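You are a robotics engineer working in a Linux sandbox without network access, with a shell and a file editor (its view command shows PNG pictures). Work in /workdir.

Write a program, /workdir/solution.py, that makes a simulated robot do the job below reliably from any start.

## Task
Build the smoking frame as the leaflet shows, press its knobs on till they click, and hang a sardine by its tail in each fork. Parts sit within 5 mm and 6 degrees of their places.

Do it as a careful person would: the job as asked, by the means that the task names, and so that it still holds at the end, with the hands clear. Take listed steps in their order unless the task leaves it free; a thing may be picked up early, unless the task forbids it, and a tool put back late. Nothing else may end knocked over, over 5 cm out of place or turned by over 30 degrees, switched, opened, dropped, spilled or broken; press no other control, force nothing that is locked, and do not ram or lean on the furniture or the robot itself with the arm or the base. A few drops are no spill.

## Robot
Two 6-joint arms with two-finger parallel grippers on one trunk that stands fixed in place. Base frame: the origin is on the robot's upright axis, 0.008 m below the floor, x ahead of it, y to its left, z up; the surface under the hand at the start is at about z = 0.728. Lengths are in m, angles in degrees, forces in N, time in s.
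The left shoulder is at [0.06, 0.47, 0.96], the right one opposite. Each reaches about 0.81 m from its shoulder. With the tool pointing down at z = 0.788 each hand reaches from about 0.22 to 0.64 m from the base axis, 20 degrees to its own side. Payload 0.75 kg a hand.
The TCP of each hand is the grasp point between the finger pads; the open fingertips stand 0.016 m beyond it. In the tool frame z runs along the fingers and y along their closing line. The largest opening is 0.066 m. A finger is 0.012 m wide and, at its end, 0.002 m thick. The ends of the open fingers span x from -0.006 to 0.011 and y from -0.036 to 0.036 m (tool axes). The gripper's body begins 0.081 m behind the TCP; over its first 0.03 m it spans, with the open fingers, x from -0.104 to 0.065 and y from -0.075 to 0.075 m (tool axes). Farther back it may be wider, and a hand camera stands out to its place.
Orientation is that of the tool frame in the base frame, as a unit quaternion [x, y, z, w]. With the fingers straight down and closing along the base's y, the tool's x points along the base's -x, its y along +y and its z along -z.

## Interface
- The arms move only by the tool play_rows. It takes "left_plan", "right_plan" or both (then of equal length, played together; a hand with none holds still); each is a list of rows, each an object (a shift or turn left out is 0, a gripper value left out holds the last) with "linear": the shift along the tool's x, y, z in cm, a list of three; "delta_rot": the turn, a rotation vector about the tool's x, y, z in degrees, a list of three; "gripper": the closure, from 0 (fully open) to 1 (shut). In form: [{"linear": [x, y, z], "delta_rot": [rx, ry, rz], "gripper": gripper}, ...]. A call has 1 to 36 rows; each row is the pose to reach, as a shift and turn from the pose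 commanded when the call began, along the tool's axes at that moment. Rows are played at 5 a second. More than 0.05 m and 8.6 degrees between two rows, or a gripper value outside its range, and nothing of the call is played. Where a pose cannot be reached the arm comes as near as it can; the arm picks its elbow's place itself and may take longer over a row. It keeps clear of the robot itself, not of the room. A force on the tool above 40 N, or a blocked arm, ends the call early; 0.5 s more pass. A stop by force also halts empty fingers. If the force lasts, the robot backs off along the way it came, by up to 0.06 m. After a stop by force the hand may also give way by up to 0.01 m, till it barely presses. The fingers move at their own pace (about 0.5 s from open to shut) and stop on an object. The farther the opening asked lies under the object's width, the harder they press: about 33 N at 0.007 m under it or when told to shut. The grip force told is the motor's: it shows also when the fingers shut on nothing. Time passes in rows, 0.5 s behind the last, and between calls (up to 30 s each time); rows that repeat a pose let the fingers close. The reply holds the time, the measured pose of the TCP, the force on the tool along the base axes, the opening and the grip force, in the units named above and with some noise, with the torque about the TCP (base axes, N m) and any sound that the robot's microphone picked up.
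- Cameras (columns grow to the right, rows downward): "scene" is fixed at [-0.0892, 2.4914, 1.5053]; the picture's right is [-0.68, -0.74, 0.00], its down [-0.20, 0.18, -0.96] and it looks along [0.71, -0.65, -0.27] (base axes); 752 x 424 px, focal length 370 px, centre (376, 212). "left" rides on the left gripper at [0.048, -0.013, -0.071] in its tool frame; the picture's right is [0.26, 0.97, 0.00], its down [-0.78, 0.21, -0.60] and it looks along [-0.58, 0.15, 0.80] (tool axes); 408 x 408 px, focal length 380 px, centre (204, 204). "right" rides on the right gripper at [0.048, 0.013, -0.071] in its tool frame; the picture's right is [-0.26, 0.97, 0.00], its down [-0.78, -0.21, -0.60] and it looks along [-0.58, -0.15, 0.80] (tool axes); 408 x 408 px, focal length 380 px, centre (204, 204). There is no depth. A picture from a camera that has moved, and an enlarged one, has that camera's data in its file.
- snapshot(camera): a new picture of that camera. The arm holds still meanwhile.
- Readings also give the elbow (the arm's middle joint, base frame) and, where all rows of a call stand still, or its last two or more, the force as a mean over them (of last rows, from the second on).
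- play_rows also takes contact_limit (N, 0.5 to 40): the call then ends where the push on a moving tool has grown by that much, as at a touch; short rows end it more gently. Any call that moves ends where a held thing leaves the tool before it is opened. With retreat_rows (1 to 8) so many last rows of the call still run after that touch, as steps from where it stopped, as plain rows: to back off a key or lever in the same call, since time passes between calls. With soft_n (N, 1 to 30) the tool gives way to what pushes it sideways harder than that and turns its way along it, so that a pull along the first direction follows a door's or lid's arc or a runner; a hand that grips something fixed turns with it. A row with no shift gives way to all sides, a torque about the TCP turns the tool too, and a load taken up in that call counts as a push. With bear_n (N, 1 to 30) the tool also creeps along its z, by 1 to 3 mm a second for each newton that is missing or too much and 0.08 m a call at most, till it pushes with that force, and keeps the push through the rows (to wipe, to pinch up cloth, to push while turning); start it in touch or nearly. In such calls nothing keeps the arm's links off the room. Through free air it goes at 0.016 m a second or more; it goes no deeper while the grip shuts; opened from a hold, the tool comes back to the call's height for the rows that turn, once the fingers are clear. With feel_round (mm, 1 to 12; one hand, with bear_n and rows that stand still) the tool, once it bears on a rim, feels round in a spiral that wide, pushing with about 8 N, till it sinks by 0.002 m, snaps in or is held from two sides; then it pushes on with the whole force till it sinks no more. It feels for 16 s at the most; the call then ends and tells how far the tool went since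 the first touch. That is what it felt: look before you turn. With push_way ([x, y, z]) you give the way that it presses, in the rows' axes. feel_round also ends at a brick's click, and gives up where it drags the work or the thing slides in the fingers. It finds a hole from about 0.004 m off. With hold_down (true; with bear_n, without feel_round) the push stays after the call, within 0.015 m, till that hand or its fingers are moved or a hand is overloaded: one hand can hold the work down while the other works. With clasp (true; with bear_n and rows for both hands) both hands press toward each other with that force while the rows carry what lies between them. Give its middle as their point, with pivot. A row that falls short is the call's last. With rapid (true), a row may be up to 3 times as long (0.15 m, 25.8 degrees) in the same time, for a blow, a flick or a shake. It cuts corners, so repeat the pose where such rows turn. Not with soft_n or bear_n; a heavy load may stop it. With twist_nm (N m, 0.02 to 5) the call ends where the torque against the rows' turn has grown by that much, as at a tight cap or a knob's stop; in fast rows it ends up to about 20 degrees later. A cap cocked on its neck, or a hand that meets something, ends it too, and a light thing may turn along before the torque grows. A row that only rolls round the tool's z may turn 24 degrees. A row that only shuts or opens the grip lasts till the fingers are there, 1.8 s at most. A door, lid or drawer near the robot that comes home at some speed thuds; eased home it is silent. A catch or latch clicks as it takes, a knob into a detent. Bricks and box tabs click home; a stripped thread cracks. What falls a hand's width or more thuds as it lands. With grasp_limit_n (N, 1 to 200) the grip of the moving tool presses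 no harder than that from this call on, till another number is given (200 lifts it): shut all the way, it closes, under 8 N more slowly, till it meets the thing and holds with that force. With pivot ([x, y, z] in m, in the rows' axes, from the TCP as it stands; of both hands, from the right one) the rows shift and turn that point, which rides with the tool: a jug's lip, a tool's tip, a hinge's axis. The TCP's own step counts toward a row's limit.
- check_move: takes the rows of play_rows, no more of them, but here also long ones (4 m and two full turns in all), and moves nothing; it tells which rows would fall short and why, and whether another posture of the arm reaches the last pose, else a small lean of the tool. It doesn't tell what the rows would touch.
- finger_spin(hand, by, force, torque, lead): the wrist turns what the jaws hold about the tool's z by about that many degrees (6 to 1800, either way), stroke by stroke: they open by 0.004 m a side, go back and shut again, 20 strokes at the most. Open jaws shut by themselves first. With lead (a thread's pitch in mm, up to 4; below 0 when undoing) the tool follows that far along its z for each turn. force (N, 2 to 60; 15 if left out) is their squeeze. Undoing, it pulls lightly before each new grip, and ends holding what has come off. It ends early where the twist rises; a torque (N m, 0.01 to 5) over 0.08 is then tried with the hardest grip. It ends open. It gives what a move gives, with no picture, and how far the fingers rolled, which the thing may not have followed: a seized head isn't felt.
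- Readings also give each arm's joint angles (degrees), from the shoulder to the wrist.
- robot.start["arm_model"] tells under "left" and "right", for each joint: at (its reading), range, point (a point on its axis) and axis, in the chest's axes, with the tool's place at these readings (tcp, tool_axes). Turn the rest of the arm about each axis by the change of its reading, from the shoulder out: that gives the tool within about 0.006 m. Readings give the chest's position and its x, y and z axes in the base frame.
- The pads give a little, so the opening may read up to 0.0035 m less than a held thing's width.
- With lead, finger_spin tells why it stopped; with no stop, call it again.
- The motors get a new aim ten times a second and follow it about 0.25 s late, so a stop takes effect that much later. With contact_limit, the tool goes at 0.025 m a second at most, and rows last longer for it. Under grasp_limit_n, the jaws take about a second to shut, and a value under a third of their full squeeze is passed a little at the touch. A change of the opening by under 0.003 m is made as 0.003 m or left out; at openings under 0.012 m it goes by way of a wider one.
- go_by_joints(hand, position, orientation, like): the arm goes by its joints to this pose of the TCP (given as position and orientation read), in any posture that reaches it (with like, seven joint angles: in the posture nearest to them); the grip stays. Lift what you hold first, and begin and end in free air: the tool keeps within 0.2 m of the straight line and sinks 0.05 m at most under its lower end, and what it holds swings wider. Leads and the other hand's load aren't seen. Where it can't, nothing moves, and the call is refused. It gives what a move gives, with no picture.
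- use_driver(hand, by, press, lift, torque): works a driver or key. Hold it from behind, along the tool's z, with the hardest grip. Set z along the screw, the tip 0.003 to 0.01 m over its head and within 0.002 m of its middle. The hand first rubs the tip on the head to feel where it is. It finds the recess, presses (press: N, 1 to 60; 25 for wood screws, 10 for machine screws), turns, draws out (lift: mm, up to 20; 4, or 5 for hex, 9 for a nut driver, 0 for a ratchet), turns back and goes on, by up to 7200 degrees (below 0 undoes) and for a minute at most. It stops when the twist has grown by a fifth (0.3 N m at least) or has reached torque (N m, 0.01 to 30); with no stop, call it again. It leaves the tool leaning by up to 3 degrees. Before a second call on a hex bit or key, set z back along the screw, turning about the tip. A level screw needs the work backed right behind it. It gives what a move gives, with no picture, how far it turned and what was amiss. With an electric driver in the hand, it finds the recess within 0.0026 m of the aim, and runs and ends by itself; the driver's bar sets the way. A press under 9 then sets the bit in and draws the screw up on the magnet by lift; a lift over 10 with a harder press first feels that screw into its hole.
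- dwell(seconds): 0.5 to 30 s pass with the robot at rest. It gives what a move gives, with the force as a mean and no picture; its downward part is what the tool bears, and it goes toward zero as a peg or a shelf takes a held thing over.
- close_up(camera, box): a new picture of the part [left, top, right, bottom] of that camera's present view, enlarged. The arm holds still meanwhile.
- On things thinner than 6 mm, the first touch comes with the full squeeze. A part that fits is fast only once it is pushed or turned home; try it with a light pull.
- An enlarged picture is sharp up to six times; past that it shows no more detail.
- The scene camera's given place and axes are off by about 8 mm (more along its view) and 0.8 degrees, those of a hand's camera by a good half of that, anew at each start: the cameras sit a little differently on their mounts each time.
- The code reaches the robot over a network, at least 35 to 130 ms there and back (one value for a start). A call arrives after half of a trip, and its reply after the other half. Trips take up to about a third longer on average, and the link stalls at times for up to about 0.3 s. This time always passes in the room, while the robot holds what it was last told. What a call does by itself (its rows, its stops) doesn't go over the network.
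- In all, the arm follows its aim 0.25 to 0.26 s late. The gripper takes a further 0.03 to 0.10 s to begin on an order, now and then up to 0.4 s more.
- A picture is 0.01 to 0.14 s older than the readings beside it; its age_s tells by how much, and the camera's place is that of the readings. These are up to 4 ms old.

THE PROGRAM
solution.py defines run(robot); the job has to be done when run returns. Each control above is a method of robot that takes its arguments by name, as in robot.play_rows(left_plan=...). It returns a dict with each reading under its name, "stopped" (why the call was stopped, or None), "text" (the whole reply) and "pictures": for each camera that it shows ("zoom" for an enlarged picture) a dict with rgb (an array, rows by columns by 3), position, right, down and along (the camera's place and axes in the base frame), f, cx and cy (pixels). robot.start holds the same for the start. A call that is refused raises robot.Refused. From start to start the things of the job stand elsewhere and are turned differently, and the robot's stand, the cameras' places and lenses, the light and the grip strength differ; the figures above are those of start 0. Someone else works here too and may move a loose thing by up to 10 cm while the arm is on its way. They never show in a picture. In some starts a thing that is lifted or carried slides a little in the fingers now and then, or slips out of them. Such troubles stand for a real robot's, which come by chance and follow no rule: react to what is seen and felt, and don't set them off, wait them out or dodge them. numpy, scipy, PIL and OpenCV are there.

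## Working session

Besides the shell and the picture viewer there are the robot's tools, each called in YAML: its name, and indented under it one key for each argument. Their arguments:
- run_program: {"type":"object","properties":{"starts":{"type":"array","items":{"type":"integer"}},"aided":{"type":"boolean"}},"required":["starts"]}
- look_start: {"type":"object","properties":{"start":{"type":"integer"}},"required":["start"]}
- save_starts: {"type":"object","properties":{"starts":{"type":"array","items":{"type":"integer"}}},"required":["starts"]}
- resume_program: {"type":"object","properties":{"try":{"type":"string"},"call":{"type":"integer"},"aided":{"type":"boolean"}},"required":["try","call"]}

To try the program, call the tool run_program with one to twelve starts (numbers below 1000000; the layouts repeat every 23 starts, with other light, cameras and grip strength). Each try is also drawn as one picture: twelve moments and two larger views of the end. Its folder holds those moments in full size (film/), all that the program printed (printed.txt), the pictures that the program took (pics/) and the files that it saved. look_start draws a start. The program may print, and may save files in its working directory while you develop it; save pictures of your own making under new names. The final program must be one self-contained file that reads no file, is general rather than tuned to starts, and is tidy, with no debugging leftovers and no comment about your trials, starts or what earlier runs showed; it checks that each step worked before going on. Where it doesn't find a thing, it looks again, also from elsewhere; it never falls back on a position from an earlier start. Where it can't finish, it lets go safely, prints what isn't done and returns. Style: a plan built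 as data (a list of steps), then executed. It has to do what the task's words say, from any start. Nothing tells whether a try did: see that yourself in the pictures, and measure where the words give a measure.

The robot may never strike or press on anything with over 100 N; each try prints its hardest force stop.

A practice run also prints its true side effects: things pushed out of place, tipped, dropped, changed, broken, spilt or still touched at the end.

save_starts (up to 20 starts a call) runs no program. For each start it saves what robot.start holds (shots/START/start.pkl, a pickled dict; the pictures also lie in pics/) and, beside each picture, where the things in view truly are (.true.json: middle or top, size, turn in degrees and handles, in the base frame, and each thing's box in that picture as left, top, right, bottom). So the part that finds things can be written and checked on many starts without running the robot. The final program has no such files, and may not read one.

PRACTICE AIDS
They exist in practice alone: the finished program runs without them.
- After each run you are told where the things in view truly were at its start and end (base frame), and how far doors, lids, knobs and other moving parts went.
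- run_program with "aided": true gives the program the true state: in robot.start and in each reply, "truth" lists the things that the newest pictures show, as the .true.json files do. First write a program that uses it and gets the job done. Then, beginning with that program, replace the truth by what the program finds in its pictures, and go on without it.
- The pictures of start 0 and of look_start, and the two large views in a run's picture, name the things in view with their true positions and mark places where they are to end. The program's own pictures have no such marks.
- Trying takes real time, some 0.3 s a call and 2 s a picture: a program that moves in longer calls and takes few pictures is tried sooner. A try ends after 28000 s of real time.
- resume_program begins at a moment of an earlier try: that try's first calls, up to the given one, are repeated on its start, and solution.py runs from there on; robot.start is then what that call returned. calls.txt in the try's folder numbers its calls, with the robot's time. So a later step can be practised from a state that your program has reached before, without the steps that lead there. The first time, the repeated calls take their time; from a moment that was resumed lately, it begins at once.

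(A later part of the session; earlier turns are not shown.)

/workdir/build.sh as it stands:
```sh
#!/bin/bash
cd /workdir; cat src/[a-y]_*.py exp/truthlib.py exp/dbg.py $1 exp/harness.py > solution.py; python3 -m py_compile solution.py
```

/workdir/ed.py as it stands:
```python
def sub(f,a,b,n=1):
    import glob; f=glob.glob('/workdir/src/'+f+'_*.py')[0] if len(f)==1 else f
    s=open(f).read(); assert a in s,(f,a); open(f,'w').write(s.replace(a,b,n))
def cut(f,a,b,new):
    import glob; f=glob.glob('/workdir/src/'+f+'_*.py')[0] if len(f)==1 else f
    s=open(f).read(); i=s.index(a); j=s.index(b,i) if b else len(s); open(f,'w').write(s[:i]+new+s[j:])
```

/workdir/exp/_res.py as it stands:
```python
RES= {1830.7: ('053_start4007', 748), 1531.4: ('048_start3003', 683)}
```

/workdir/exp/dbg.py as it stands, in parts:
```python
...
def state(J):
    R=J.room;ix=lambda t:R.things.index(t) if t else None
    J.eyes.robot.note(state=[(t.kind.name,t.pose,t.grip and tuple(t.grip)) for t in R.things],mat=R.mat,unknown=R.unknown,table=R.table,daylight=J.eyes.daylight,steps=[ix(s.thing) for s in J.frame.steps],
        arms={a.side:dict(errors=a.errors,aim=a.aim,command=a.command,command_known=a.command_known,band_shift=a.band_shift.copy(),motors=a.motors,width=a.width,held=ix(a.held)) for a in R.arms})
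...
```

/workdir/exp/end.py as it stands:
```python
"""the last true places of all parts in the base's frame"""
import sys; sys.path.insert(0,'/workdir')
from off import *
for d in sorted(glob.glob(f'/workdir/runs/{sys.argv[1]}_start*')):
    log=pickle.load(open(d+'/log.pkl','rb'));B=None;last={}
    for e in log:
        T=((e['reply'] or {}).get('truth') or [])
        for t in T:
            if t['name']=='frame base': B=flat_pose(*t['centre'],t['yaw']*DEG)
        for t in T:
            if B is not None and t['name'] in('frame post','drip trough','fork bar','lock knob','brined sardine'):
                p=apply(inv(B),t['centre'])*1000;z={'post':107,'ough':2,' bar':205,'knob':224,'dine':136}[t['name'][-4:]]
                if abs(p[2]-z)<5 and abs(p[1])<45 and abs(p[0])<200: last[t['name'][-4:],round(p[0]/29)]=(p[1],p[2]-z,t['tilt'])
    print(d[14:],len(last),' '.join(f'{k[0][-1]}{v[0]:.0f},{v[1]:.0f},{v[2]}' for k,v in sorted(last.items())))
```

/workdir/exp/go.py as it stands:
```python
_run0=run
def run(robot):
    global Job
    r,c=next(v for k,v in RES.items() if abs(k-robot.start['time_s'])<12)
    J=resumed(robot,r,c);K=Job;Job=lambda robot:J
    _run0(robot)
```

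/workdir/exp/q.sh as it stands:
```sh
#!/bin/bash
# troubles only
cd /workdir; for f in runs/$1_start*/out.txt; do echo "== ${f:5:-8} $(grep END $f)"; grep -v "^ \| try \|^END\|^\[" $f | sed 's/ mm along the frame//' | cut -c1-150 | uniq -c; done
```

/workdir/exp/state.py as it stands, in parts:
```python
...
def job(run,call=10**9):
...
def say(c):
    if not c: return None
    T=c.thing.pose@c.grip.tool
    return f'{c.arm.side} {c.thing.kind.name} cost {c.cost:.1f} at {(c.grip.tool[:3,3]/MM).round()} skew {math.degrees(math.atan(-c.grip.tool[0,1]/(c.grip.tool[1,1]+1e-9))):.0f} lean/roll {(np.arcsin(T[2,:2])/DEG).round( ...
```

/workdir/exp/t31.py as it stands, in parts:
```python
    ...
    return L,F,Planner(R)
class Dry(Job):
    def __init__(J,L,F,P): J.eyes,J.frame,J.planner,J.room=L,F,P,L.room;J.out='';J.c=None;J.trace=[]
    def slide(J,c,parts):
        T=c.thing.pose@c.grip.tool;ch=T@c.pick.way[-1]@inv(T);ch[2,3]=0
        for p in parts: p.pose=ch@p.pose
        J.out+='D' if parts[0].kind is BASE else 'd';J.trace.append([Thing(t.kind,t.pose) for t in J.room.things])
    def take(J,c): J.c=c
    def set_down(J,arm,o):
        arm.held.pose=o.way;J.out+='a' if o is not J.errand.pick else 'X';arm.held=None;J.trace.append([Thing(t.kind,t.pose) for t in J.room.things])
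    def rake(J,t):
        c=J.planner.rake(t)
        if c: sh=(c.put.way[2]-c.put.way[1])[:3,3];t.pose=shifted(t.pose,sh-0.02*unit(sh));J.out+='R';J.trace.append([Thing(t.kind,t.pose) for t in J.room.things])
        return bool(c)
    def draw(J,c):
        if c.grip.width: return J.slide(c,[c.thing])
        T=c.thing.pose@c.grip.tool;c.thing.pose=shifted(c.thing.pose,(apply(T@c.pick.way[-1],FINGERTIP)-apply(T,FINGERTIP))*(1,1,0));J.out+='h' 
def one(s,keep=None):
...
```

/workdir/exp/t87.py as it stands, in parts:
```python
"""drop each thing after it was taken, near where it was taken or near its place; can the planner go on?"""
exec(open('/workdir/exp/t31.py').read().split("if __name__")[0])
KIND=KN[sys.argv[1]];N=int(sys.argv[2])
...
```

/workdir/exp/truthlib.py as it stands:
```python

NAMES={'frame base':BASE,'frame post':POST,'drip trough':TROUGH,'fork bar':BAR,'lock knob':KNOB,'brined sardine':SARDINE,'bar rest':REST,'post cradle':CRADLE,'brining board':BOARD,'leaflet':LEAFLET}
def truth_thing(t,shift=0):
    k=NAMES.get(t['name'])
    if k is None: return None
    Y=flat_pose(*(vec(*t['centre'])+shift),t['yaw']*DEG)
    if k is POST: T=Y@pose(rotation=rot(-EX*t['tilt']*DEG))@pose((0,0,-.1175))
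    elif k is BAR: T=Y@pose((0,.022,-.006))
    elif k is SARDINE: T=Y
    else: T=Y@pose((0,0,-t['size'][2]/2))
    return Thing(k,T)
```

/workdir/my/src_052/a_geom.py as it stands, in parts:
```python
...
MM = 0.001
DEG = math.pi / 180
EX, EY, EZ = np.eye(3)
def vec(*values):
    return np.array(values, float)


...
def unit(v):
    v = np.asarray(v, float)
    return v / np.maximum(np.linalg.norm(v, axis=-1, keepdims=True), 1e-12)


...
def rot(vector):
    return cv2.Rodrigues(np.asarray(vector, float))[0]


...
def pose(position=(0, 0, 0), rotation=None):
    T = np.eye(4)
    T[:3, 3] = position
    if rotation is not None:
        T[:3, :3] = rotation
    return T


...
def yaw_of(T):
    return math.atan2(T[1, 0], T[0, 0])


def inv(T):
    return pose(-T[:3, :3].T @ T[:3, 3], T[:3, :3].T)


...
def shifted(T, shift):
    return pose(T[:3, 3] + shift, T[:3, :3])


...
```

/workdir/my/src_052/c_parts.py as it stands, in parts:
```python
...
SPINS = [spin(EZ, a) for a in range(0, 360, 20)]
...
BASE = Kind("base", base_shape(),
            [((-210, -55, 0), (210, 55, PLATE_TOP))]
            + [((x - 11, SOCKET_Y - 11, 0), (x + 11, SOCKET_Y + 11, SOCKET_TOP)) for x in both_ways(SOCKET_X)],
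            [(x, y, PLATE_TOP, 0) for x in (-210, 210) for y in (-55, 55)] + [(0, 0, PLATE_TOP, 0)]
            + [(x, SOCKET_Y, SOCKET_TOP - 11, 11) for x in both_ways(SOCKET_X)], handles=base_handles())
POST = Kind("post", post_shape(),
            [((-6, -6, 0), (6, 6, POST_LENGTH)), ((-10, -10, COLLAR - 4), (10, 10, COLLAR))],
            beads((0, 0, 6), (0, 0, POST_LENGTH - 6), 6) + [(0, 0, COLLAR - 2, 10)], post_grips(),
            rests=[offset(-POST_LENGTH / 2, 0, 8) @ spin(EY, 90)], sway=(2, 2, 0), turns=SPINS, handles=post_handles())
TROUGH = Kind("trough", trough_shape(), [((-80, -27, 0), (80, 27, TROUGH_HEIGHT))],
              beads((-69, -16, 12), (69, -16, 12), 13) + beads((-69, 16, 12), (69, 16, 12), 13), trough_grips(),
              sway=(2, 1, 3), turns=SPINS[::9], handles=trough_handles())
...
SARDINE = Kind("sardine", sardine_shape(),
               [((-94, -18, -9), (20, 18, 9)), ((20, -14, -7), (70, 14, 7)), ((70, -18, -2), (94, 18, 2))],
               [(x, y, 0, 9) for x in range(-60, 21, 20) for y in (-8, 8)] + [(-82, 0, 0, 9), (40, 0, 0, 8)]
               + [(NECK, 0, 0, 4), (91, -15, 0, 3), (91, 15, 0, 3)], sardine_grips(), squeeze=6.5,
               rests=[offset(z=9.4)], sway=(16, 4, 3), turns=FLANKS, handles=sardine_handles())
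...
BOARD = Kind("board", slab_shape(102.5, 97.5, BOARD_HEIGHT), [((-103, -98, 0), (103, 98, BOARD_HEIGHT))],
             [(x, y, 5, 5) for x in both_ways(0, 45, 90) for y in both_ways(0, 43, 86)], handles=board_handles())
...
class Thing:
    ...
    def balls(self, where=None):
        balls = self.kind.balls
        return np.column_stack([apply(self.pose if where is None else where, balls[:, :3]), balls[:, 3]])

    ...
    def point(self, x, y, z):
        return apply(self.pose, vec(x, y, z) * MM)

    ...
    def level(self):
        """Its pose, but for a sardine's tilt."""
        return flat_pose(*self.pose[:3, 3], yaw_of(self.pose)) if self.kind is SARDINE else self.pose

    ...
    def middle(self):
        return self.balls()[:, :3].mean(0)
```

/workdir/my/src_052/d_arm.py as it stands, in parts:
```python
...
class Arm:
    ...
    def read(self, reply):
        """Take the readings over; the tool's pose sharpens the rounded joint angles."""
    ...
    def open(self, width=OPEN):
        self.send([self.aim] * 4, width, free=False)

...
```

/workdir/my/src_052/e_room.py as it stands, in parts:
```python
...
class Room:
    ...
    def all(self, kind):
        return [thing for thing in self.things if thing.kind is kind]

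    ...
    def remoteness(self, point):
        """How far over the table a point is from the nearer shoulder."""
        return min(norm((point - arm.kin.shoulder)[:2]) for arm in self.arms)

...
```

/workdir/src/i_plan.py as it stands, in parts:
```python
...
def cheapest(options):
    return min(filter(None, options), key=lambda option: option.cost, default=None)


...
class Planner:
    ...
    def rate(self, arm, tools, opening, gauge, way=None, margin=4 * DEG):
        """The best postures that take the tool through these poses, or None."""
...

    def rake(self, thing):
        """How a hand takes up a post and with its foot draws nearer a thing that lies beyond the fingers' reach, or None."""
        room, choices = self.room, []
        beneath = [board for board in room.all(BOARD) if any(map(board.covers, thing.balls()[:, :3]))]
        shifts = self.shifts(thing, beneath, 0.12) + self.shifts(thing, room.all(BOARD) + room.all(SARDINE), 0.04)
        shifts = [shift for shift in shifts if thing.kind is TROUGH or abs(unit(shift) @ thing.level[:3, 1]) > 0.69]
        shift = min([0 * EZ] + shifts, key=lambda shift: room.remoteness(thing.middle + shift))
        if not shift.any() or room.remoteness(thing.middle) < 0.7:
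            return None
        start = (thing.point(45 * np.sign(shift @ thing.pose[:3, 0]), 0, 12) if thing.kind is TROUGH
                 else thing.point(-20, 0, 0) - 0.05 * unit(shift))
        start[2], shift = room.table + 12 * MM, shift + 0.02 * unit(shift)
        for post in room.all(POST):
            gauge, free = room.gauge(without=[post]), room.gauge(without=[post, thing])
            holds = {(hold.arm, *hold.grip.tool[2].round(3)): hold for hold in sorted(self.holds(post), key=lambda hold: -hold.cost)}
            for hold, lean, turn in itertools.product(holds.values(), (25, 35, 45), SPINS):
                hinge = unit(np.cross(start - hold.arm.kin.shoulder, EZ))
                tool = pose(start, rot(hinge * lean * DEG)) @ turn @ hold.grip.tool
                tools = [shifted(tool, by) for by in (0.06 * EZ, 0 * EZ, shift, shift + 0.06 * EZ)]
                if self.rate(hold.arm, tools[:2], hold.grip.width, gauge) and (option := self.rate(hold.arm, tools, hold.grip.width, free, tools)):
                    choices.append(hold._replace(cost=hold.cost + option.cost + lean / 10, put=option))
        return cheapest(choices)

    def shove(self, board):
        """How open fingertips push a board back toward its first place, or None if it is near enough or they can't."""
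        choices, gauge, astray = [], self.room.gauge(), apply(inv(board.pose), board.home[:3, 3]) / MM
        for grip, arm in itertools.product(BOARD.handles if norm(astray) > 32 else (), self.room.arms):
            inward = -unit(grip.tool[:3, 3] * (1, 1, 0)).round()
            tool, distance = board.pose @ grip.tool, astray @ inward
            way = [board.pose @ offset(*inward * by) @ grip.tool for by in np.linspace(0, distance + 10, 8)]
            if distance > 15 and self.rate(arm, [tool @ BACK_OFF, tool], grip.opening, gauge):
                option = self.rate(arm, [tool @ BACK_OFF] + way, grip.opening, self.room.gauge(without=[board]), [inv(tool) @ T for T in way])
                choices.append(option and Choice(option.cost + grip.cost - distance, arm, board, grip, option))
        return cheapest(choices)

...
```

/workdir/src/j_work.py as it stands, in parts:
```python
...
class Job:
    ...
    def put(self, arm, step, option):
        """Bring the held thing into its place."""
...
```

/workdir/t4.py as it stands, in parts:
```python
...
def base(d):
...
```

```bash
cd /workdir && cp -r src my/src_060 && python3 - <<'E'
from ed import *
cut('i','    def rake(self, thing):','    def shove(self, board):','''    def sweeps(self, thing):
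        """The start and the shift of each stroke by which a post's foot would push a thing nearer; the most useful one first."""
        room = self.room
        beneath = [board for board in room.all(BOARD) if any(map(board.covers, thing.balls()[:, :3]))]
        shifts = self.shifts(thing, beneath, 0.12) + self.shifts(thing, room.all(BOARD) + room.all(SARDINE), 0.04)
        shifts = [shift for shift in shifts if (thing.kind is TROUGH or abs(unit(shift) @ thing.level[:3, 1]) > 0.69)
                  and room.remoteness(thing.middle) > max(room.remoteness(thing.middle + shift) + 0.01, 0.7)]
        shifts.sort(key=lambda shift: room.remoteness(thing.middle + shift))
        for x, shift in itertools.product((45,) if thing.kind is TROUGH else (-20, -40, -60), shifts):
            start = (thing.point(x * np.sign(shift @ thing.pose[:3, 0]), 0, 0) if thing.kind is TROUGH
                     else thing.point(x, 0, 0) - 0.05 * unit(shift))
            yield vec(*start[:2], room.table + 12 * MM), shift + 0.02 * unit(shift)

    def rake(self, thing):
        """How a hand takes up a post and with its foot draws nearer a thing that lies beyond the fingers' reach, or None."""
        room = self.room
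        holds = {(post, hold.arm, *hold.grip.tool[2].round(3)): hold
                 for post in room.all(POST) for hold in sorted(self.holds(post), key=lambda hold: -hold.cost)}
        for start, shift in self.sweeps(thing):
            choices = []
            for hold in holds.values():
                gauge, free = room.gauge(without=[hold.thing]), room.gauge(without=[hold.thing, thing])
                hinge = unit(np.cross(start - hold.arm.kin.shoulder, EZ))
                for lean, turn in itertools.product((25, 35, 45), SPINS):
                    tool = pose(start, rot(hinge * lean * DEG)) @ turn @ hold.grip.tool
                    tools = [shifted(tool, by) for by in (0.06 * EZ, 0 * EZ, shift, shift + 0.06 * EZ)]
                    if self.rate(hold.arm, tools[:2], hold.grip.width, gauge) and (option := self.rate(hold.arm, tools, hold.grip.width, free, tools)):
                        choices.append(hold._replace(cost=hold.cost + option.cost + lean / 10, put=option))
            if choices:
                return cheapest(choices)
        return None

''')
E
cat ed.py | head -30; grep -n "def shove" -B3 -A2 src/i_plan.py
cat > exp/t100.py <<'E'
exec(open('/workdir/exp/state.py').read())
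J=job('060_start4022',124);P=J.planner;R=room=J.room
thing=max(R.all(SARDINE),key=lambda t:R.remoteness(t.middle))
t0=time.time();c=P.rake(thing);print(say(c),[T[:3,3].round(3) for T in c.put.way],time.time()-t0)
print([ (T@inv(c.grip.tool))[:3,3].round(3) for T in c.put.way])
E
python3 exp/t100.py 2>&1 | tail
```

```text
def sub(f,a,b,n=1):
    import glob; f=glob.glob('/workdir/src/'+f+'_*.py')[0] if len(f)==1 else f
    s=open(f).read(); assert a in s,(f,a); open(f,'w').write(s.replace(a,b,n))
def cut(f,a,b,new):
    import glob; f=glob.glob('/workdir/src/'+f+'_*.py')[0] if len(f)==1 else f
    s=open(f).read(); i=s.index(a); j=s.index(b,i) if b else len(s); open(f,'w').write(s[:i]+new+s[j:])
293-                return cheapest(choices)
294-        return None
295-
296:    def shove(self, board):
297-        """How open fingertips push a board back toward its first place, or None if it is near enough or they can't."""
298-        choices, gauge, astray = [], self.room.gauge(), apply(inv(board.pose), board.home[:3, 3]) / MM
right post cost 6.6 at [ -7.   0. 152.] skew -0 lean/roll [30. -0.] q [ 43.  38. 103.  51.  31.  82.] [array([ 0.728, -0.128,  0.933]), array([ 0.728, -0.128,  0.873]), array([ 0.663, -0.016,  0.873]), array([ 0.663, -0.016,  0.933])] 2.347083330154419
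[array([ 0.789, -0.095,  0.798]), array([ 0.789, -0.095,  0.738]), array([0.724, 0.018, 0.738]), array([0.724, 0.018, 0.798])]
```

save_starts:
  starts: [4022]

```text
shots/4022: start.pkl, pics/000_scene.true.json, pics/000_right.true.json, pics/000_left.true.json
```

```bash
cd /workdir && cat exp/res.sh; cat > exp/t102.py <<'E'
exec(open('/workdir/exp/state.py').read())
src=open('/workdir/exp/t31.py').read()
exec(src[src.index('class Dry'):src.index('UNIQ=')])
def world(s):
    J=job('060_start4022',124);return J.eyes,J.frame,J.planner
BS={4022:world(0)[1].base.pose}
tr=[];print(one(4022,tr))
for ts in tr: print([(t.middle[:2].round(3),round(yaw_of(t.pose)/DEG)) for t in ts if t.kind is SARDINE][4:])
E
python3 exp/t102.py 2>&1 | tail -20
```

```text
#!/bin/bash
# res.sh run:call ... : build a program that goes on from these moments
cd /workdir; python3 - "$@" > exp/_res.py <<'P'
import sys
R={}
for a in sys.argv[1:]:
    r,c=a.split(':');R[float(open(f'runs/{r}/calls.txt').read().split('\n')[int(c)-1].split()[1])]=(r,int(c))
print('RES=',R)
P
cat exp/_res.py; ./build.sh "exp/res.py exp/_res.py exp/go.py"
4022 L20 0.62 +0.27 -101 RR l3 l0 l2 l3 l2 l2 l2 l1 l0 rel rel hdddl7 PIK 30s
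[(array([0.721, 0.06 ]), 53), (array([0.739, 0.714]), 76)]
[(array([0.709, 0.129]), 53), (array([0.739, 0.714]), 76)]
[(array([0.709, 0.129]), 53), (array([0.664, 0.684]), 76)]
[(array([0.709, 0.129]), 53), (array([0.658, 0.655]), 76)]
[(array([0.709, 0.129]), 53), (array([0.635, 0.674]), 76)]
```

```bash
cd /workdir && python3 - <<'E'
from ed import *
cut('i','    def sweeps(self, thing):','    def rake(self, thing):','''    def sweeps(self, thing):
        """The start and the shift of each stroke by which a post's foot would push a thing nearer; the most useful one first."""
        room, found = self.room, []
        along, across = thing.level[:3, :2].T

        def remoteness(shift):
            return min(room.remoteness(thing.point(x, 0, 0) + shift) for x in (-50, 30))
        beneath = [board for board in room.all(BOARD) if any(map(board.covers, thing.balls()[:, :3]))]
        for shift in self.shifts(thing, beneath, 0.12) + self.shifts(thing, room.all(BOARD) + room.all(SARDINE), 0.04):
            gain = remoteness(0 * EZ) - remoteness(shift)
            if gain > 0.01 and thing.kind is TROUGH:
                found.append((-gain, thing.point(45 * np.sign(shift @ along), 0, 0), shift))
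            elif gain > 0.01 and abs(unit(shift) @ across) > 0.69:
                found += [((abs(shift @ along) + aside * MM) / 2 - gain, thing.point(-20 - aside, 0, 0) - 0.05 * unit(shift), shift)
                          for aside in (0, 20, 35)]
        return [(vec(*start[:2], room.table + 12 * MM), shift + 0.02 * unit(shift)) for _, start, shift in sorted(found, key=lambda way: way[0])]

''')
sub('i',"        for start, shift in self.sweeps(thing):\n","        for start, shift in self.sweeps(thing) if room.remoteness(thing.middle) > 0.7 else ():\n")
E
python3 exp/t100.py 2>&1 | tail; python3 exp/t102.py 2>&1 | tail -20; exp/res.sh 060_start4022:124; cat exp/go.py
```

```text
right post cost 9.0 at [ -5.   0. 153.] skew -0 lean/roll [42. -0.] q [ 38.  40. 107.  78.  36.  53.] [array([ 0.721, -0.111,  0.92 ]), array([ 0.721, -0.111,  0.86 ]), array([ 0.611, -0.111,  0.86 ]), array([ 0.611, -0.111,  0.92 ])] 2.805673599243164
[array([ 0.802, -0.068,  0.798]), array([ 0.802, -0.068,  0.738]), array([ 0.692, -0.068,  0.738]), array([ 0.692, -0.068,  0.798])]
4022 L20 0.62 +0.27 -101 Rd l3 l0 l2 l3 l2 l2 l2 l1 l0 rel rel rel hdddl7 29s
[(array([ 0.686, -0.035]), 53), (array([0.739, 0.714]), 76)]
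[(array([ 0.66 , -0.183]), 53), (array([0.739, 0.714]), 76)]
[(array([0.646, 0.295]), 0), (array([0.664, 0.684]), 76)]
[(array([0.646, 0.295]), 0), (array([0.658, 0.655]), 76)]
[(array([0.646, 0.295]), 0), (array([0.635, 0.674]), 76)]
RES= {288.7: ('060_start4022', 124)}
_run0=run
def run(robot):
    global Job
    r,c=next(v for k,v in RES.items() if abs(k-robot.start['time_s'])<12)
    J=resumed(robot,r,c);K=Job;Job=lambda robot:J
    _run0(robot)
```

resume_program:
  try: "060_start4022"
  call: 124
  aided: true

```text
start 4022: the program ran to its end; ended at 1817 s after 710 calls; force stops 0; side effects: none; picture: runs/062_start4022/film.png
truly, at the start (base frame, m): frame base middle [0.624, 0.275, 0.746], turned -101.0 degrees; frame post middle [0.403, 0.644, 0.745], turned -12.0 degrees; drip trough middle [0.489, 0.38, 0.74], turned -93.0 degrees; frame post middle [0.354, -0.05, 0.745], turned -172.0 degrees; drip trough middle [0.477, 0.197, 0.74], turned -106.0 degrees; fork bar middle [0.388, 0.298, 0.747], turned -96.0 degrees; brined sardine middle [0.542, 0.692, 0.747], turned 76.0 degrees; brined sardine middle [0.606, 0.673, 0.747], turned 71.0 degrees; brined sardine middle [0.74, 0.72, 0.737], turned 77.0 degrees; brined sardine middle [0.455, -0.088, 0.747], turned -97.0 degrees; brined sardine middle [0.52, -0.1, 0.747], turned -102.0 degrees; brined sardine middle [0.778, -0.03, 0.737], turned 54.0 degrees; lock knob middle [0.473, 0.526, 0.743], turned 42.0 degrees; lock knob middle [0.459, 0.063, 0.743], turned -158.0 degrees; post cradle middle [0.352, -0.038, 0.737], turned -82.0 degrees; bar rest middle [0.409, 0.296, 0.735], turned -96.0 degrees
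truly, at the end (base frame, m): frame base middle [0.624, 0.275, 0.746], turned -101.0 degrees; frame post middle [0.62, 0.082, 0.853], turned 151.0 degrees; drip trough middle [0.599, 0.19, 0.748], turned 80.0 degrees; frame post middle [0.689, 0.456, 0.853], turned -33.0 degrees; drip trough middle [0.629, 0.36, 0.748], turned -100.0 degrees; fork bar middle [0.63, 0.274, 0.951], turned -100.0 degrees; brined sardine middle [0.657, 0.357, 0.882], turned -16.0 degrees; brined sardine middle [0.667, 0.414, 0.882], turned -9.0 degrees; brined sardine middle [0.611, 0.13, 0.882], turned 27.0 degrees; brined sardine middle [0.646, 0.3, 0.882], turned -17.0 degrees; brined sardine middle [0.636, 0.243, 0.882], turned -80.0 degrees; brined sardine middle [0.778, -0.03, 0.737], turned 54.0 degrees; lock knob middle [0.618, 0.083, 0.97], turned -7.0 degrees; lock knob middle [0.687, 0.456, 0.97], turned -166.0 degrees
```

```bash
cd /workdir && exp/q.sh 062; grep -v "^ *\(lag\|press\|haul\)" runs/062_start4022/out.txt | cut -c1-200 | head -20; cat exp/res.py
```

```text
== 062_start4022 END 710 cpu 203
     14 the sardine at +87: no hand can bring it
      1 Giving up: the sardine at +87 keeps failing
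      1 Not done: the sardine at +87
      1 Not done: the return of the boards
      1 Not done: the last look at the sardines
the post at -190 mm along the frame try 0.5 call 0
    fit 3 post [ 1.5 -2.6 -0.7 -0.  -0.  -0.1] 0.74
    settle 0 0.78
    settle 0 1.0
    shut 11.2
  put -190.0 left (np.float64(0.4), array([  2.,  54.,  97.,   2., -61.,  -1.])) call 7
    fit 20 anchor [-2.7  0.4 -2.8 -0.   0.   0.4] 0.69
    fit 20 post [ 7.8  0.9  1.2  0.   1.7 -0.2] 0.73
  hover off 8.9 2.0
    fit 29 anchor [ 1.4 -1.6 -0.   0.   0.  -0.2] 0.73
    fit 29 post [ 1.2  0.6 -0.1 -0.  -0.   0. ] 0.82
  hover off 4.4 0.6
    settle 5 0.84
    fit 46 anchor [-0.9  0.5 -0.7  0.   0.  -0.2] 0.72
    fit 46 post [-0.1  0.5  0.3  0.  -0.   0.1] 0.77
  end off 0.9 [0.  0.2 0. ]
    fit 57 anchor [-0.6  0.4 -0.   0.  -0.  -0.2] 0.74
    fit 57 post [-0.6  0.4  0.8 -0.1 -0.   0. ] 0.77
  sits [-0.6  0.4  0.8 -0.1 -0.   0. ]
the post at +190 mm along the frame try 0.5 call 57

import pickle as _pk
def resumed(robot,run,call):
    log=_pk.load(open(f'/workdir/runs/{run}/log.pkl','rb'))
    now=robot.start;robot.start=_pk.load(open(f'/workdir/shots/{run.split("start")[1]}/start.pkl','rb'))
    robot.log[0]['reply']=robot._strip(robot.start)
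    J=Job(robot);R=J.room;KN={k.name:k for k in NAMES.values()}
    S=[e['kw'] for e in log if e['name']=='note' and 'state' in e['kw'] and e['n']<=call][-1]
    R.things=[Thing(KN[n],T) for n,T,g in S['state']];R.mat,R.unknown,R.table=S['mat'],S['unknown'],S['table']
    for t,(n,T,g) in zip(R.things,S['state']): t.grip=g and Grip(*g)
    for s,k in zip(J.frame.steps,S['steps']):
        if k is not None: s.thing=R.things[k];s.watcher=min(R.arms,key=lambda a:norm(a.kin.shoulder-s.thing.middle))
    for s in J.frame.steps:
        if s.kind and not s.thing: break
        s.done=True
    J.frame.base=R.all(BASE)[0]
    for s in J.frame.steps:
        if s.thing:
            x=apply(inv(J.frame.base.pose),s.thing.middle)[0]/MM;o=min([o for o in J.frame.steps if o.kind is s.kind],key=lambda o:abs(o.x-x));s.x,o.x=o.x,s.x
    for a in R.arms:
        d=dict(S['arms'][a.side]);a.learn(d.pop('errors'));h=d.pop('held');a.__dict__.update(d);a.held=None if h is None else R.things[h];a.read(now)
    J.eyes.daylight=S.get('daylight') or np.median(np.concatenate([p.rgb.max(2)[greenness(p.smooth) > 0.99] for p in [a.lens for a in R.arms]]))
    J.eyes.survey=lambda:J.frame.base
    return J
def truly(robot,near,word='sardine'):
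    r=next(e['reply'] for e in robot.log[::-1] if e['reply'] and e['reply'].get('truth') and e['reply'].get('pictures'));t=r['truth']; t=t if isinstance(t,list) else [x for v in t.values() for x in v]
    x=min([x for x in t if word in x['name']],key=lambda x:norm(x['centre']-near),default=None)
    return x and (x['centre'],x['yaw'],x.get('tilt'))
```

```bash
cd /workdir && python3 - <<'E'
from ed import *
sub('exp/res.py',"    J.frame.base=R.all(BASE)[0]\n","    J.frame.base=R.all(BASE)[0]\n    if not any(s.thing for s in J.frame.steps): J.frame.steps[0].done=False\n")
E
exp/res.sh 060_start4022:124
```

```text
RES= {288.7: ('060_start4022', 124)}
```

resume_program:
  try: "060_start4022"
  call: 124
  aided: true

```text
start 4022: the program ran to its end; ended at 3127 s after 1202 calls; force stops 0; side effects: none; picture: runs/063_start4022/film.png
truly, at the start (base frame, m): frame base middle [0.624, 0.275, 0.746], turned -101.0 degrees; frame post middle [0.403, 0.644, 0.745], turned -12.0 degrees; drip trough middle [0.489, 0.38, 0.74], turned -93.0 degrees; frame post middle [0.354, -0.05, 0.745], turned -172.0 degrees; drip trough middle [0.477, 0.197, 0.74], turned -106.0 degrees; fork bar middle [0.388, 0.298, 0.747], turned -96.0 degrees; brined sardine middle [0.542, 0.692, 0.747], turned 76.0 degrees; brined sardine middle [0.606, 0.673, 0.747], turned 71.0 degrees; brined sardine middle [0.74, 0.72, 0.737], turned 77.0 degrees; brined sardine middle [0.455, -0.088, 0.747], turned -97.0 degrees; brined sardine middle [0.52, -0.1, 0.747], turned -102.0 degrees; brined sardine middle [0.778, -0.03, 0.737], turned 54.0 degrees; lock knob middle [0.473, 0.526, 0.743], turned 42.0 degrees; lock knob middle [0.459, 0.063, 0.743], turned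 -158.0 degrees; post cradle middle [0.352, -0.038, 0.737], turned -82.0 degrees; bar rest middle [0.409, 0.296, 0.735], turned -96.0 degrees
truly, at the end (base frame, m): frame base middle [0.624, 0.275, 0.746], turned -101.0 degrees; frame post middle [0.619, 0.082, 0.853], turned 149.0 degrees; drip trough middle [0.597, 0.192, 0.748], turned 79.0 degrees; frame post middle [0.689, 0.456, 0.853], turned -33.0 degrees; drip trough middle [0.63, 0.36, 0.748], turned -100.0 degrees; fork bar middle [0.63, 0.274, 0.951], turned -100.0 degrees; brined sardine middle [0.657, 0.357, 0.882], turned 6.0 degrees; brined sardine middle [0.667, 0.414, 0.882], turned -20.0 degrees; brined sardine middle [0.615, 0.129, 0.882], turned -1.0 degrees; brined sardine middle [0.646, 0.3, 0.882], turned 0.0 degrees; brined sardine middle [0.632, 0.244, 0.882], turned -31.0 degrees; brined sardine middle [0.623, 0.187, 0.882], turned -68.0 degrees; lock knob middle [0.618, 0.082, 0.97], turned -7.0 degrees; lock knob middle [0.687, 0.456, 0.97], turned -82.0 degrees
```

```bash
cd /workdir; exp/q.sh 063; grep -n "slide\|slid\|clearing\|inspected" runs/063_start4022/out.txt | cut -c1-220 | head -50; python3 exp/end.py 063 2>&1 | tail -3
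```

```text
== 063_start4022 END 1202 cpu 413
      1 the post at -190: it lies elsewhere
      1 the trough at +86: stopped in row 8 (left hand): the held thing left the tool; the commanded pose is now the measured one
      1 the fork bar at +0: stopped in row 6 (left hand): the held thing left the tool; the commanded pose is now the measured one
      1 the sardine at +145: it lies elsewhere
1:the clearing of the posts' surroundings try 0.5 call 0
2:  slide RAKE right sardine 9.0 [array([ 0.721, -0.111,  0.92 ]), array([ 0.721, -0.111,  0.86 ]), array([ 0.611, -0.111,  0.86 ]), array([ 0.611, -0.111,  0.92 ])] call 0
8:the clearing of the posts' surroundings try 1.0 call 22
15:  slide RAKE right sardine 7.7 [array([ 0.679, -0.052,  0.92 ]), array([ 0.679, -0.052,  0.86 ]), array([ 0.614, -0.165,  0.86 ]), array([ 0.614, -0.165,  0.92 ])] call 49
21:the clearing of the posts' surroundings try 1.5 call 69
27:  slide RAKE right sardine 7.8 [array([ 0.721, -0.119,  0.92 ]), array([ 0.721, -0.119,  0.86 ]), array([ 0.636, -0.088,  0.86 ]), array([ 0.636, -0.088,  0.92 ])] call 105
33:the clearing of the posts' surroundings try 2.0 call 128
40:  slide RAKE right sardine 7.3 [array([ 0.652, -0.026,  0.92 ]), array([ 0.652, -0.026,  0.86 ]), array([ 0.63 , -0.154,  0.86 ]), array([ 0.63 , -0.154,  0.92 ])] call 161
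46:the clearing of the posts' surroundings try 2.5 call 188
56:  slide RAKE right sardine 7.5 [array([ 0.703, -0.112,  0.92 ]), array([ 0.703, -0.112,  0.86 ]), array([ 0.6 , -0.15,  0.86]), array([ 0.6 , -0.15,  0.92])] call 217
62:the clearing of the posts' surroundings try 3.0 call 239
70:     inspected 0.8 [ 0.7022 -0.0623  0.735 ] [-0.2 -0.7 -0.7] [-1.217  -0.7775]
71:  slide right sardine 7.4 [-70.  -3.  18.] [-51.4312   0.1906] [  24.   66.   52. -121.  -32.  100.] call 274
87:  slid [ 0.6169 -0.0934  0.7353] 35.53252079004002
88:the clearing of the posts' surroundings try 3.5 call 300
405:     inspected 0.77 [0.7413 0.7136 0.736 ] [ 2.5 -0.1 -3. ] [-1.4624  1.4387]
406:  slide PUSH left sardine 5.7 [-24.  -8.  31.] [-17.  68.  44.  -5.  23.   6.] call 962
420:     inspected 0.79 [0.6674 0.7173 0.7395] [ 0.7 -0.2 -0.3] [-0.9467 29.1612]
421:  slide left sardine 3.4 [-67.   5.   9.] [-40.715  -18.0489] [ -9.  61.  55. -34.  51.  61.] call 993
431:  slid [0.6603 0.6855 0.7395] 77.76545250423813
440:     inspected 0.76 [0.6837 0.6939 0.7354] [ 0.7 -0.1 -0.5] [-1.5039  1.7184]
441:  slide left sardine 2.7 [-67.   2.  19.] [-32.0847  -0.9225] [ -9.  56.  64. -29.  39.  57.] call 1026
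451:  slid [0.6766 0.6632 0.7353] 72.03785581157177
063_start4022 13 r6,-0,1 e16,0,90 e17,0,90 e17,0,90 e14,0,90 e16,0,90 e19,0,90 b27,-0,1 b31,-0,1 h-10,0,0 h-11,0,0 t29,-0,1 t32,-0,1
```

```bash
cd /workdir && ./build.sh exp/none.py && tail -3 solution.py
```

```text
    except Exception: err=traceback.format_exc();print(err)
    finally: sys.stdout.close();sys.stdout=out;L.save()
    if err: print(err[-600:])
```

run_program:
  starts: [26,57,80]
  aided: true

```text
start 26: the program ran to its end; ended at 4723 s after 1659 calls; force stops 0; side effects: sf post0 on the floor; picture: runs/064_start26/film.png
truly, at the start (base frame, m): frame base middle [0.595, 0.345, 0.747], turned -92.0 degrees; frame post middle [0.386, 0.708, 0.746], turned -8.0 degrees; drip trough middle [0.479, 0.452, 0.74], turned -88.0 degrees; frame post middle [0.339, 0.012, 0.746], turned -171.0 degrees; drip trough middle [0.46, 0.232, 0.74], turned 78.0 degrees; fork bar middle [0.37, 0.348, 0.748], turned -93.0 degrees; brined sardine middle [0.537, 0.716, 0.747], turned 79.0 degrees; brined sardine middle [0.601, 0.7, 0.747], turned 74.0 degrees; brined sardine middle [0.665, 0.684, 0.747], turned 77.0 degrees; brined sardine middle [0.486, -0.002, 0.747], turned -92.0 degrees; brined sardine middle [0.624, -0.034, 0.747], turned 104.0 degrees; brined sardine middle [0.766, 0.012, 0.737], turned -75.0 degrees; lock knob middle [0.438, 0.623, 0.744], turned -92.0 degrees; lock knob middle [0.416, 0.082, 0.744], turned 147.0 degrees; post cradle middle [0.336, 0.024, 0.737], turned -81.0 degrees; bar rest middle [0.39, 0.347, 0.735], turned -93.0 degrees
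truly, at the end (base frame, m): frame base middle [0.571, 0.345, 0.747], turned -96.0 degrees; frame post middle [0.663, 1.143, 0.016], turned -51.0 degrees; drip trough middle [0.479, 0.452, 0.74], turned -88.0 degrees; frame post middle [0.623, 0.531, 0.854], turned -28.0 degrees; drip trough middle [0.46, 0.232, 0.74], turned 78.0 degrees; fork bar middle [0.37, 0.348, 0.748], turned -93.0 degrees; brined sardine middle [0.537, 0.716, 0.747], turned 79.0 degrees; brined sardine middle [0.601, 0.7, 0.747], turned 74.0 degrees; brined sardine middle [0.413, -0.095, 0.737], turned -89.0 degrees; brined sardine middle [0.461, -0.017, 0.747], turned -85.0 degrees; brined sardine middle [0.602, -0.031, 0.747], turned 111.0 degrees; brined sardine middle [0.641, 0.017, 0.737], turned -88.0 degrees; lock knob middle [0.438, 0.623, 0.744], turned -92.0 degrees; lock knob middle [0.413, 0.081, 0.744], turned 146.0 degrees
 * 2, grip, **options)
           ~~~~~~~~~^^^^^^^^^^^^^^^^^^^^^^^^^^^^^^^^^^^^^^^
  File "solution.py", line 1081, in send
    reply = self.call("play_rows", **{self.side + "_plan": rows}, **options)
  File "solution.py", line 957, in call
    reply = getattr(self.robot, control)(**arguments)
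  File "solution.py", line 3166, in g
    if self.n>globals().get('MAXN',1900) or time.process_time()>globals().get('MAXT',750): raise RuntimeError('watchdog')
                                                                                           ^^^^^^^^^^^^^^^^^^^^^^^^^^^^^^
RuntimeError: watchdog

start 57: the program ran to its end; ended at 2722 s after 1209 calls; force stops 0; side effects: none; picture: runs/064_start57/film.png
truly, at the start (base frame, m): frame base middle [0.608, 0.034, 0.744], turned -89.0 degrees; frame post middle [0.35, 0.364, 0.744], turned 8.0 degrees; drip trough middle [0.486, 0.097, 0.738], turned -87.0 degrees; frame post middle [0.404, -0.344, 0.744], turned 156.0 degrees; drip trough middle [0.774, -0.041, 0.738], turned 84.0 degrees; fork bar middle [0.385, 0.013, 0.745], turned -89.0 degrees; brined sardine middle [0.494, 0.405, 0.745], turned 84.0 degrees; brined sardine middle [0.559, 0.394, 0.745], turned 79.0 degrees; brined sardine middle [0.624, 0.436, 0.745], turned 78.0 degrees; brined sardine middle [0.61, -0.379, 0.745], turned -67.0 degrees; brined sardine middle [0.672, -0.356, 0.745], turned -72.0 degrees; brined sardine middle [0.794, -0.295, 0.738], turned -133.0 degrees; lock knob middle [0.447, 0.208, 0.741], turned 90.0 degrees; lock knob middle [0.506, -0.076, 0.741], turned -128.0 degrees; post cradle middle [0.408, -0.333, 0.735], turned -114.0 degrees; bar rest middle [0.405, 0.014, 0.733], turned -89.0 degrees
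truly, at the end (base frame, m): frame base middle [0.523, 0.032, 0.744], turned -96.0 degrees; frame post middle [0.575, 0.217, 0.851], turned 162.0 degrees; drip trough middle [0.524, 0.117, 0.746], turned -96.0 degrees; frame post middle [0.533, -0.161, 0.851], turned 7.0 degrees; drip trough middle [0.505, -0.052, 0.746], turned -96.0 degrees; fork bar middle [0.53, 0.031, 0.949], turned -96.0 degrees; brined sardine middle [0.543, 0.059, 0.88], turned -5.0 degrees; brined sardine middle [0.55, 0.116, 0.88], turned -9.0 degrees; brined sardine middle [0.557, 0.174, 0.88], turned -128.0 degrees; brined sardine middle [0.524, -0.114, 0.88], turned -19.0 degrees; brined sardine middle [0.527, -0.056, 0.881], turned 101.0 degrees; brined sardine middle [0.533, 0.002, 0.88], turned 152.0 degrees; lock knob middle [0.573, 0.217, 0.968], turned 158.0 degrees; lock knob middle [0.531, -0.16, 0.968], turned -126.0 degrees

start 80: the program ran to its end; ended at 2489 s after 1083 calls; force stops 0; side effects: none; picture: runs/064_start80/film.png
truly, at the start (base frame, m): frame base middle [0.552, 0.384, 0.745], turned -89.0 degrees; frame post middle [0.293, 0.713, 0.745], turned 8.0 degrees; drip trough middle [0.43, 0.446, 0.739], turned -87.0 degrees; frame post middle [0.348, 0.005, 0.745], turned 156.0 degrees; drip trough middle [0.718, 0.309, 0.739], turned 84.0 degrees; fork bar middle [0.329, 0.362, 0.746], turned -89.0 degrees; brined sardine middle [0.438, 0.754, 0.746], turned 84.0 degrees; brined sardine middle [0.503, 0.744, 0.746], turned 79.0 degrees; brined sardine middle [0.567, 0.785, 0.746], turned 78.0 degrees; brined sardine middle [0.554, -0.029, 0.746], turned -67.0 degrees; brined sardine middle [0.616, -0.007, 0.746], turned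 -72.0 degrees; brined sardine middle [0.738, 0.055, 0.739], turned -133.0 degrees; lock knob middle [0.391, 0.557, 0.742], turned 90.0 degrees; lock knob middle [0.45, 0.274, 0.742], turned -128.0 degrees; post cradle middle [0.353, 0.017, 0.736], turned -114.0 degrees; bar rest middle [0.349, 0.363, 0.734], turned -89.0 degrees
truly, at the end (base frame, m): frame base middle [0.552, 0.384, 0.745], turned -89.0 degrees; frame post middle [0.58, 0.574, 0.852], turned -157.0 degrees; drip trough middle [0.541, 0.469, 0.747], turned -89.0 degrees; frame post middle [0.585, 0.194, 0.852], turned -41.0 degrees; drip trough middle [0.543, 0.296, 0.747], turned 91.0 degrees; fork bar middle [0.558, 0.384, 0.95], turned -89.0 degrees; brined sardine middle [0.568, 0.413, 0.881], turned 3.0 degrees; brined sardine middle [0.569, 0.355, 0.881], turned 5.0 degrees; brined sardine middle [0.571, 0.239, 0.881], turned 8.0 degrees; brined sardine middle [0.566, 0.297, 0.881], turned -16.0 degrees; brined sardine middle [0.567, 0.529, 0.881], turned 8.0 degrees; brined sardine middle [0.567, 0.471, 0.881], turned -1.0 degrees; lock knob middle [0.583, 0.194, 0.969], turned -16.0 degrees; lock knob middle [0.578, 0.574, 0.969], turned -54.0 degrees
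```

```bash
cd /workdir && exp/q.sh 064 | cut -c1-170 | head -40; grep -v "^ *\(lag\|press\|haul\|settle\)" runs/064_start26/out.txt | grep -v "^    \(board\|fork\|trough\|cradle\|sardine\|post\|knob\)" | cut -c1-200 | head -150
```

```text
== 064_start26 
      1 the clearing of the posts' surroundings: the post is not in the left hand
      1 the clearing of the posts' surroundings: stopped in row 3 (left hand): the held thing left the tool; the commanded pose is now the measured one
      1 the post at -190: stopped in row 1 (left hand): the held thing left the tool; the commanded pose is now the measured one
      1 the post at -190: the post is nowhere to be seen
      1 the post at +190: the post is nowhere to be seen
      1 the post at +190: it has fallen
      1 the post at +190: the post is not to be seen where it was expected
      1 the post at +190: the post is nowhere to be seen
      1 Traceback (most recent call last):
      1 RuntimeError: watchdog
      1 
== 064_start57 END 1209 cpu 337
== 064_start80 END 1083 cpu 315
[0.2 1.1 0.9 0.5 0.7 0.6 0.4 0.7 0.4 0.3 0.6 0.4 1.6 0.8 0.5 0.7 0.6 0.6 1.1 0.7 0.9 1.9 0.2 0.3] [0.5947 0.3555 0.7277] -90.85870925730673
  sweep 19 119
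the clearing of the posts' surroundings try 0.5 call 119
    fit 122 sardine [-0.2  0.8 -0.9 -0.   0.  -0.3] 0.7
    shut 34.2
the clearing of the posts' surroundings try 1.0 call 128
  slide RAKE left sardine 10.4 [array([0.721, 0.104, 0.922]), array([0.721, 0.104, 0.862]), array([0.636, 0.134, 0.862]), array([0.636, 0.134, 0.922])] call 134
    fit 137 post [-0.2 -0.2 -0.1 -0.   0.  -0.1] 0.75
    shut 11.2
the clearing of the posts' surroundings try 1.5 call 158
  sweep 6 174
  sweep 6 189
  slide RAKE left sardine 9.8 [array([0.72 , 0.101, 0.922]), array([0.72 , 0.101, 0.862]), array([0.673, 0.084, 0.862]), array([0.673, 0.084, 0.922])] call 189
    fit 192 post [-1.3 -1.9 -1.2 -0.   0.  -0. ] 0.78
    shut 11.2
the clearing of the posts' surroundings try 2.0 call 210
  sweep 6 225
  sweep 6 239
  slide RAKE left sardine 8.1 [array([0.655, 0.027, 0.922]), array([0.655, 0.027, 0.862]), array([0.677, 0.155, 0.862]), array([0.677, 0.155, 0.922])] call 239
    fit 242 post [-1.2 -0.4 -1.8 -0.   0.   0.5] 0.68
    shut 11.2
the clearing of the posts' surroundings try 2.5 call 262
  sweep 6 276
  sweep 5 289
  slide RAKE left sardine 10.3 [array([0.734, 0.13 , 0.922]), array([0.734, 0.13 , 0.862]), array([0.631, 0.168, 0.862]), array([0.631, 0.168, 0.922])] call 289
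    fit 292 post [ 0.2 -1.2 -1.3 -0.   0.  -0.4] 0.64
    shut 11.2
the clearing of the posts' surroundings try 3.0 call 313
  sweep 6 328
  sweep 6 342
  slide RAKE left sardine 8.3 [array([0.719, 0.142, 0.922]), array([0.719, 0.142, 0.862]), array([0.666, 0.097, 0.862]), array([0.666, 0.097, 0.922])] call 342
    fit 345 post [ 0.8 -0.6 -0.4 -0.   0.  -0.7] 0.62
    shut 0.0
the clearing of the posts' surroundings: the post is not in the left hand
the clearing of the posts' surroundings try 4.0 call 349
  sweep 5 362
  slide RAKE left sardine 12.5 [array([0.738, 0.131, 0.934]), array([0.738, 0.131, 0.874]), array([0.684, 0.086, 0.874]), array([0.684, 0.086, 0.934])] call 362
    fit 364 post [-0.3 -0.  -0.3 -0.   0.  -0.1] 0.76
    shut 11.2
the clearing of the posts' surroundings try 4.5 call 384
  sweep 6 398
  sweep 6 412
  slide RAKE left sardine 9.5 [array([0.674, 0.025, 0.929]), array([0.674, 0.025, 0.869]), array([0.697, 0.153, 0.869]), array([0.697, 0.153, 0.929])] call 412
    fit 415 post [ 0.5 -0.2  0.1  0.  -0.  -0.2] 0.8
    shut 11.2
the clearing of the posts' surroundings try 5.0 call 429
  sweep 6 443
  sweep 6 463
  slide RAKE left sardine 14.5 [array([0.724, 0.109, 0.922]), array([0.724, 0.109, 0.862]), array([0.624, 0.193, 0.862]), array([0.624, 0.193, 0.922])] call 463
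    fit 466 post [-0.6 -4.5  0.  -0.   0.   0. ] 0.76
    shut 11.2
the clearing of the posts' surroundings try 5.5 call 487
  sweep 6 507
  sweep 5 519
  slide RAKE left sardine 11.6 [array([0.724, 0.106, 0.922]), array([0.724, 0.106, 0.862]), array([0.674, 0.106, 0.862]), array([0.674, 0.106, 0.922])] call 519
    fit 522 post [-0.2 -0.3 -0.6 -0.   0.   0.1] 0.8
    shut 11.2
the clearing of the posts' surroundings try 6.0 call 544
  sweep 6 559
  sweep 5 572
  slide RAKE left sardine 9.0 [array([0.707, 0.102, 0.922]), array([0.707, 0.102, 0.862]), array([0.657, 0.102, 0.862]), array([0.657, 0.102, 0.922])] call 572
    fit 575 post [-1.1 -2.  -0.9 -0.   0.  -0.2] 0.8
    shut 11.2
the clearing of the posts' surroundings try 6.5 call 595
  sweep 6 609
  sweep 6 623
  slide RAKE left sardine 8.8 [array([0.717, 0.091, 0.934]), array([0.717, 0.091, 0.874]), array([0.667, 0.091, 0.874]), array([0.667, 0.091, 0.934])] call 623
    fit 626 post [-0.4 -0.7 -1.6 -0.   0.  -0. ] 0.75
    shut 11.2
the clearing of the posts' surroundings try 7.0 call 647
  sweep 6 663
  sweep 6 678
  slide RAKE left sardine 7.7 [array([0.69 , 0.091, 0.902]), array([0.69 , 0.091, 0.842]), array([0.64 , 0.091, 0.842]), array([0.64 , 0.091, 0.902])] call 678
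    fit 681 post [-0.2 -5.4 -2.9 -0.   0.  -0.3] 0.68
    shut 11.2
the clearing of the posts' surroundings try 7.5 call 700
  sweep 6 715
  sweep 5 727
  slide RAKE left sardine 6.1 [array([0.688, 0.08 , 0.912]), array([0.688, 0.08 , 0.852]), array([0.638, 0.08 , 0.852]), array([0.638, 0.08 , 0.912])] call 727
    fit 730 post [ 0.1 -2.5 -0.2  0.  -0.  -0.8] 0.6
    shut 9.5
the clearing of the posts' surroundings: stopped in row 3 (left hand): the held thing left the tool; the commanded pose is now the measured one
the clearing of the posts' surroundings try 8.5 call 734
  sweep 5 747
  slide RAKE left sardine 7.9 [array([0.672, 0.089, 0.902]), array([0.672, 0.089, 0.842]), array([0.622, 0.089, 0.842]), array([0.622, 0.089, 0.902])] call 747
    fit 749 post [-0.5 -0.  -0.2 -0.   0.  -0. ] 0.72
    shut 11.2
the clearing of the posts' surroundings try 9.0 call 768
  sweep 6 783
  sweep 5 795
  slide RAKE left sardine 6.6 [array([0.659, 0.089, 0.902]), array([0.659, 0.089, 0.842]), array([0.609, 0.089, 0.842]), array([0.609, 0.089, 0.902])] call 795
    fit 798 post [-0.3 -3.2 -1.1 -0.   0.  -0.3] 0.72
    shut 11.2
the clearing of the posts' surroundings try 9.5 call 816
  sweep 6 831
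  sweep 5 843
  slide RAKE left sardine 7.9 [array([0.667, 0.087, 0.934]), array([0.667, 0.087, 0.874]), array([0.617, 0.087, 0.874]), array([0.617, 0.087, 0.934])] call 843
    fit 846 post [-0.6 -2.1 -1.1 -0.   0.   0.3] 0.77
    shut 11.2
the clearing of the posts' surroundings try 10.0 call 866
  sweep 6 880
  sweep 5 892
  slide RAKE left sardine 6.4 [array([0.65 , 0.085, 0.934]), array([0.65 , 0.085, 0.874]), array([0.6  , 0.085, 0.874]), array([0.6  , 0.085, 0.934])] call 892
    fit 895 post [-1.5 -1.3 -1.7 -0.   0.   0. ] 0.72
    shut 11.2
the clearing of the posts' surroundings try 10.5 call 916
  sweep 6 936
  sweep 5 948
the post at -190 mm along the frame try 0.5 call 948
    fit 951 post [-2.7 -5.8 -1.7 -0.   0.  -0.5] 0.8
    shut 11.2
  put -190.0 left (np.float64(0.1), array([ -7.,  44., 114.,   3., -67.,  -1.])) call 957
the post at -190 mm along the frame: stopped in row 1 (left hand): the held thing left the tool; the commanded pose is now the measured one
the post at -190 mm along the frame try 1.5 call 961
  sweep 4 973
     inspected 0.41 [0.5093 0.7434 0.7367] [ 1.   1.  -0.6] [-89.9109  -0.0081]
     inspected 0.34 [0.5095 0.7434 0.737 ] [0.6 0.5 1.7] [-89.9812  -0.0067]
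  sweep 9 1000
     inspected 0.38 [0.366  0.6975 0.745 ] [-2.1  2.7  0.6] [-89.7034   0.2713]
     inspected 0.29 [0.6083 0.7238 0.7279] [ 3.9 -0.9 -2.5] [-89.3085  -0.0539]
  sweep 21 1059
     inspected 0.38 [0.6326 0.0563 0.7353] [-13.  242.2   4.2] [-88.8033   0.0353]
     inspected 0.29 [0.5883 0.0238 0.7392] [-0.9  4.6  6.9] [-89.4109   0.    ]
the post at -190 mm along the frame: the post is nowhere to be seen
the post at -190 mm along the frame try 6.666666666666667 call 1071
  sweep 5 1084
     inspected 0.44 [0.3657 0.6987 0.7453] [-1.6  3.3 -0.2] [-89.7254   0.273 ]
     inspected 0.34 [0.5094 0.7478 0.736 ] [0.2 1.6 0.9] [-89.8121  -0.0024]
  sweep 9 1110
     inspected 0.45 [0.362  0.6963 0.7455] [ -41.5 -249.6    0.2] [-89.7257   0.2714]
     inspected 0.28 [0.3607 0.7046 0.7455] [-8.  -5.5  0.2] [-89.7112   0.27  ]
  sweep 21 1163
    fit 1166 post [ 1.  -0.7  0.   0.  -0.   0.1] 0.81
    shut 11.2
  put -190.0 left (np.float64(0.6), array([-17.,  45., 110., -31., -68.,  13.])) call 1171
    fit 1187 anchor [-2.3  1.  -3.1  0.   0.   0.2] 0.85
    fit 1187 post [ 4.6  1.   5.7  0.  -1.8 -0.1] 0.84
  hover off 7.7 1.2
    fit 1203 anchor [ 0.5  0.7 -1.3 -0.   0.   0.1] 0.82
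    fit 1203 post [ 1.2 -0.2  0.7  0.  -0.3 -0.4] 0.86
  end off 0.1 [0.2 0.3 0.2]
    fit 1213 anchor [ 1.5  0.   0.4 -0.   0.  -0. ] 0.6
    LOST post 1213
    fit 1223 anchor [ 0.9 -2.   2.5 -0.  -0.  -0.1] 0.81
    fit 1223 post [-0.5  0.3 -0.7 -0.2 -0.2 -0. ] 0.82
  sits [-0.5  0.3 -0.7 -0.2 -0.2 -0. ]
the post at +190 mm along the frame try 0.5 call 1223
  slide left base 39.9 [31. 20. 24.] [30.  0.] [ 5. 60. 57. 33. 65. 79.] call 1223
    fit 1232 base [-1.6 -0.   0.2  0.  -0.  -0.1] 0.83
    shut 2.8
```

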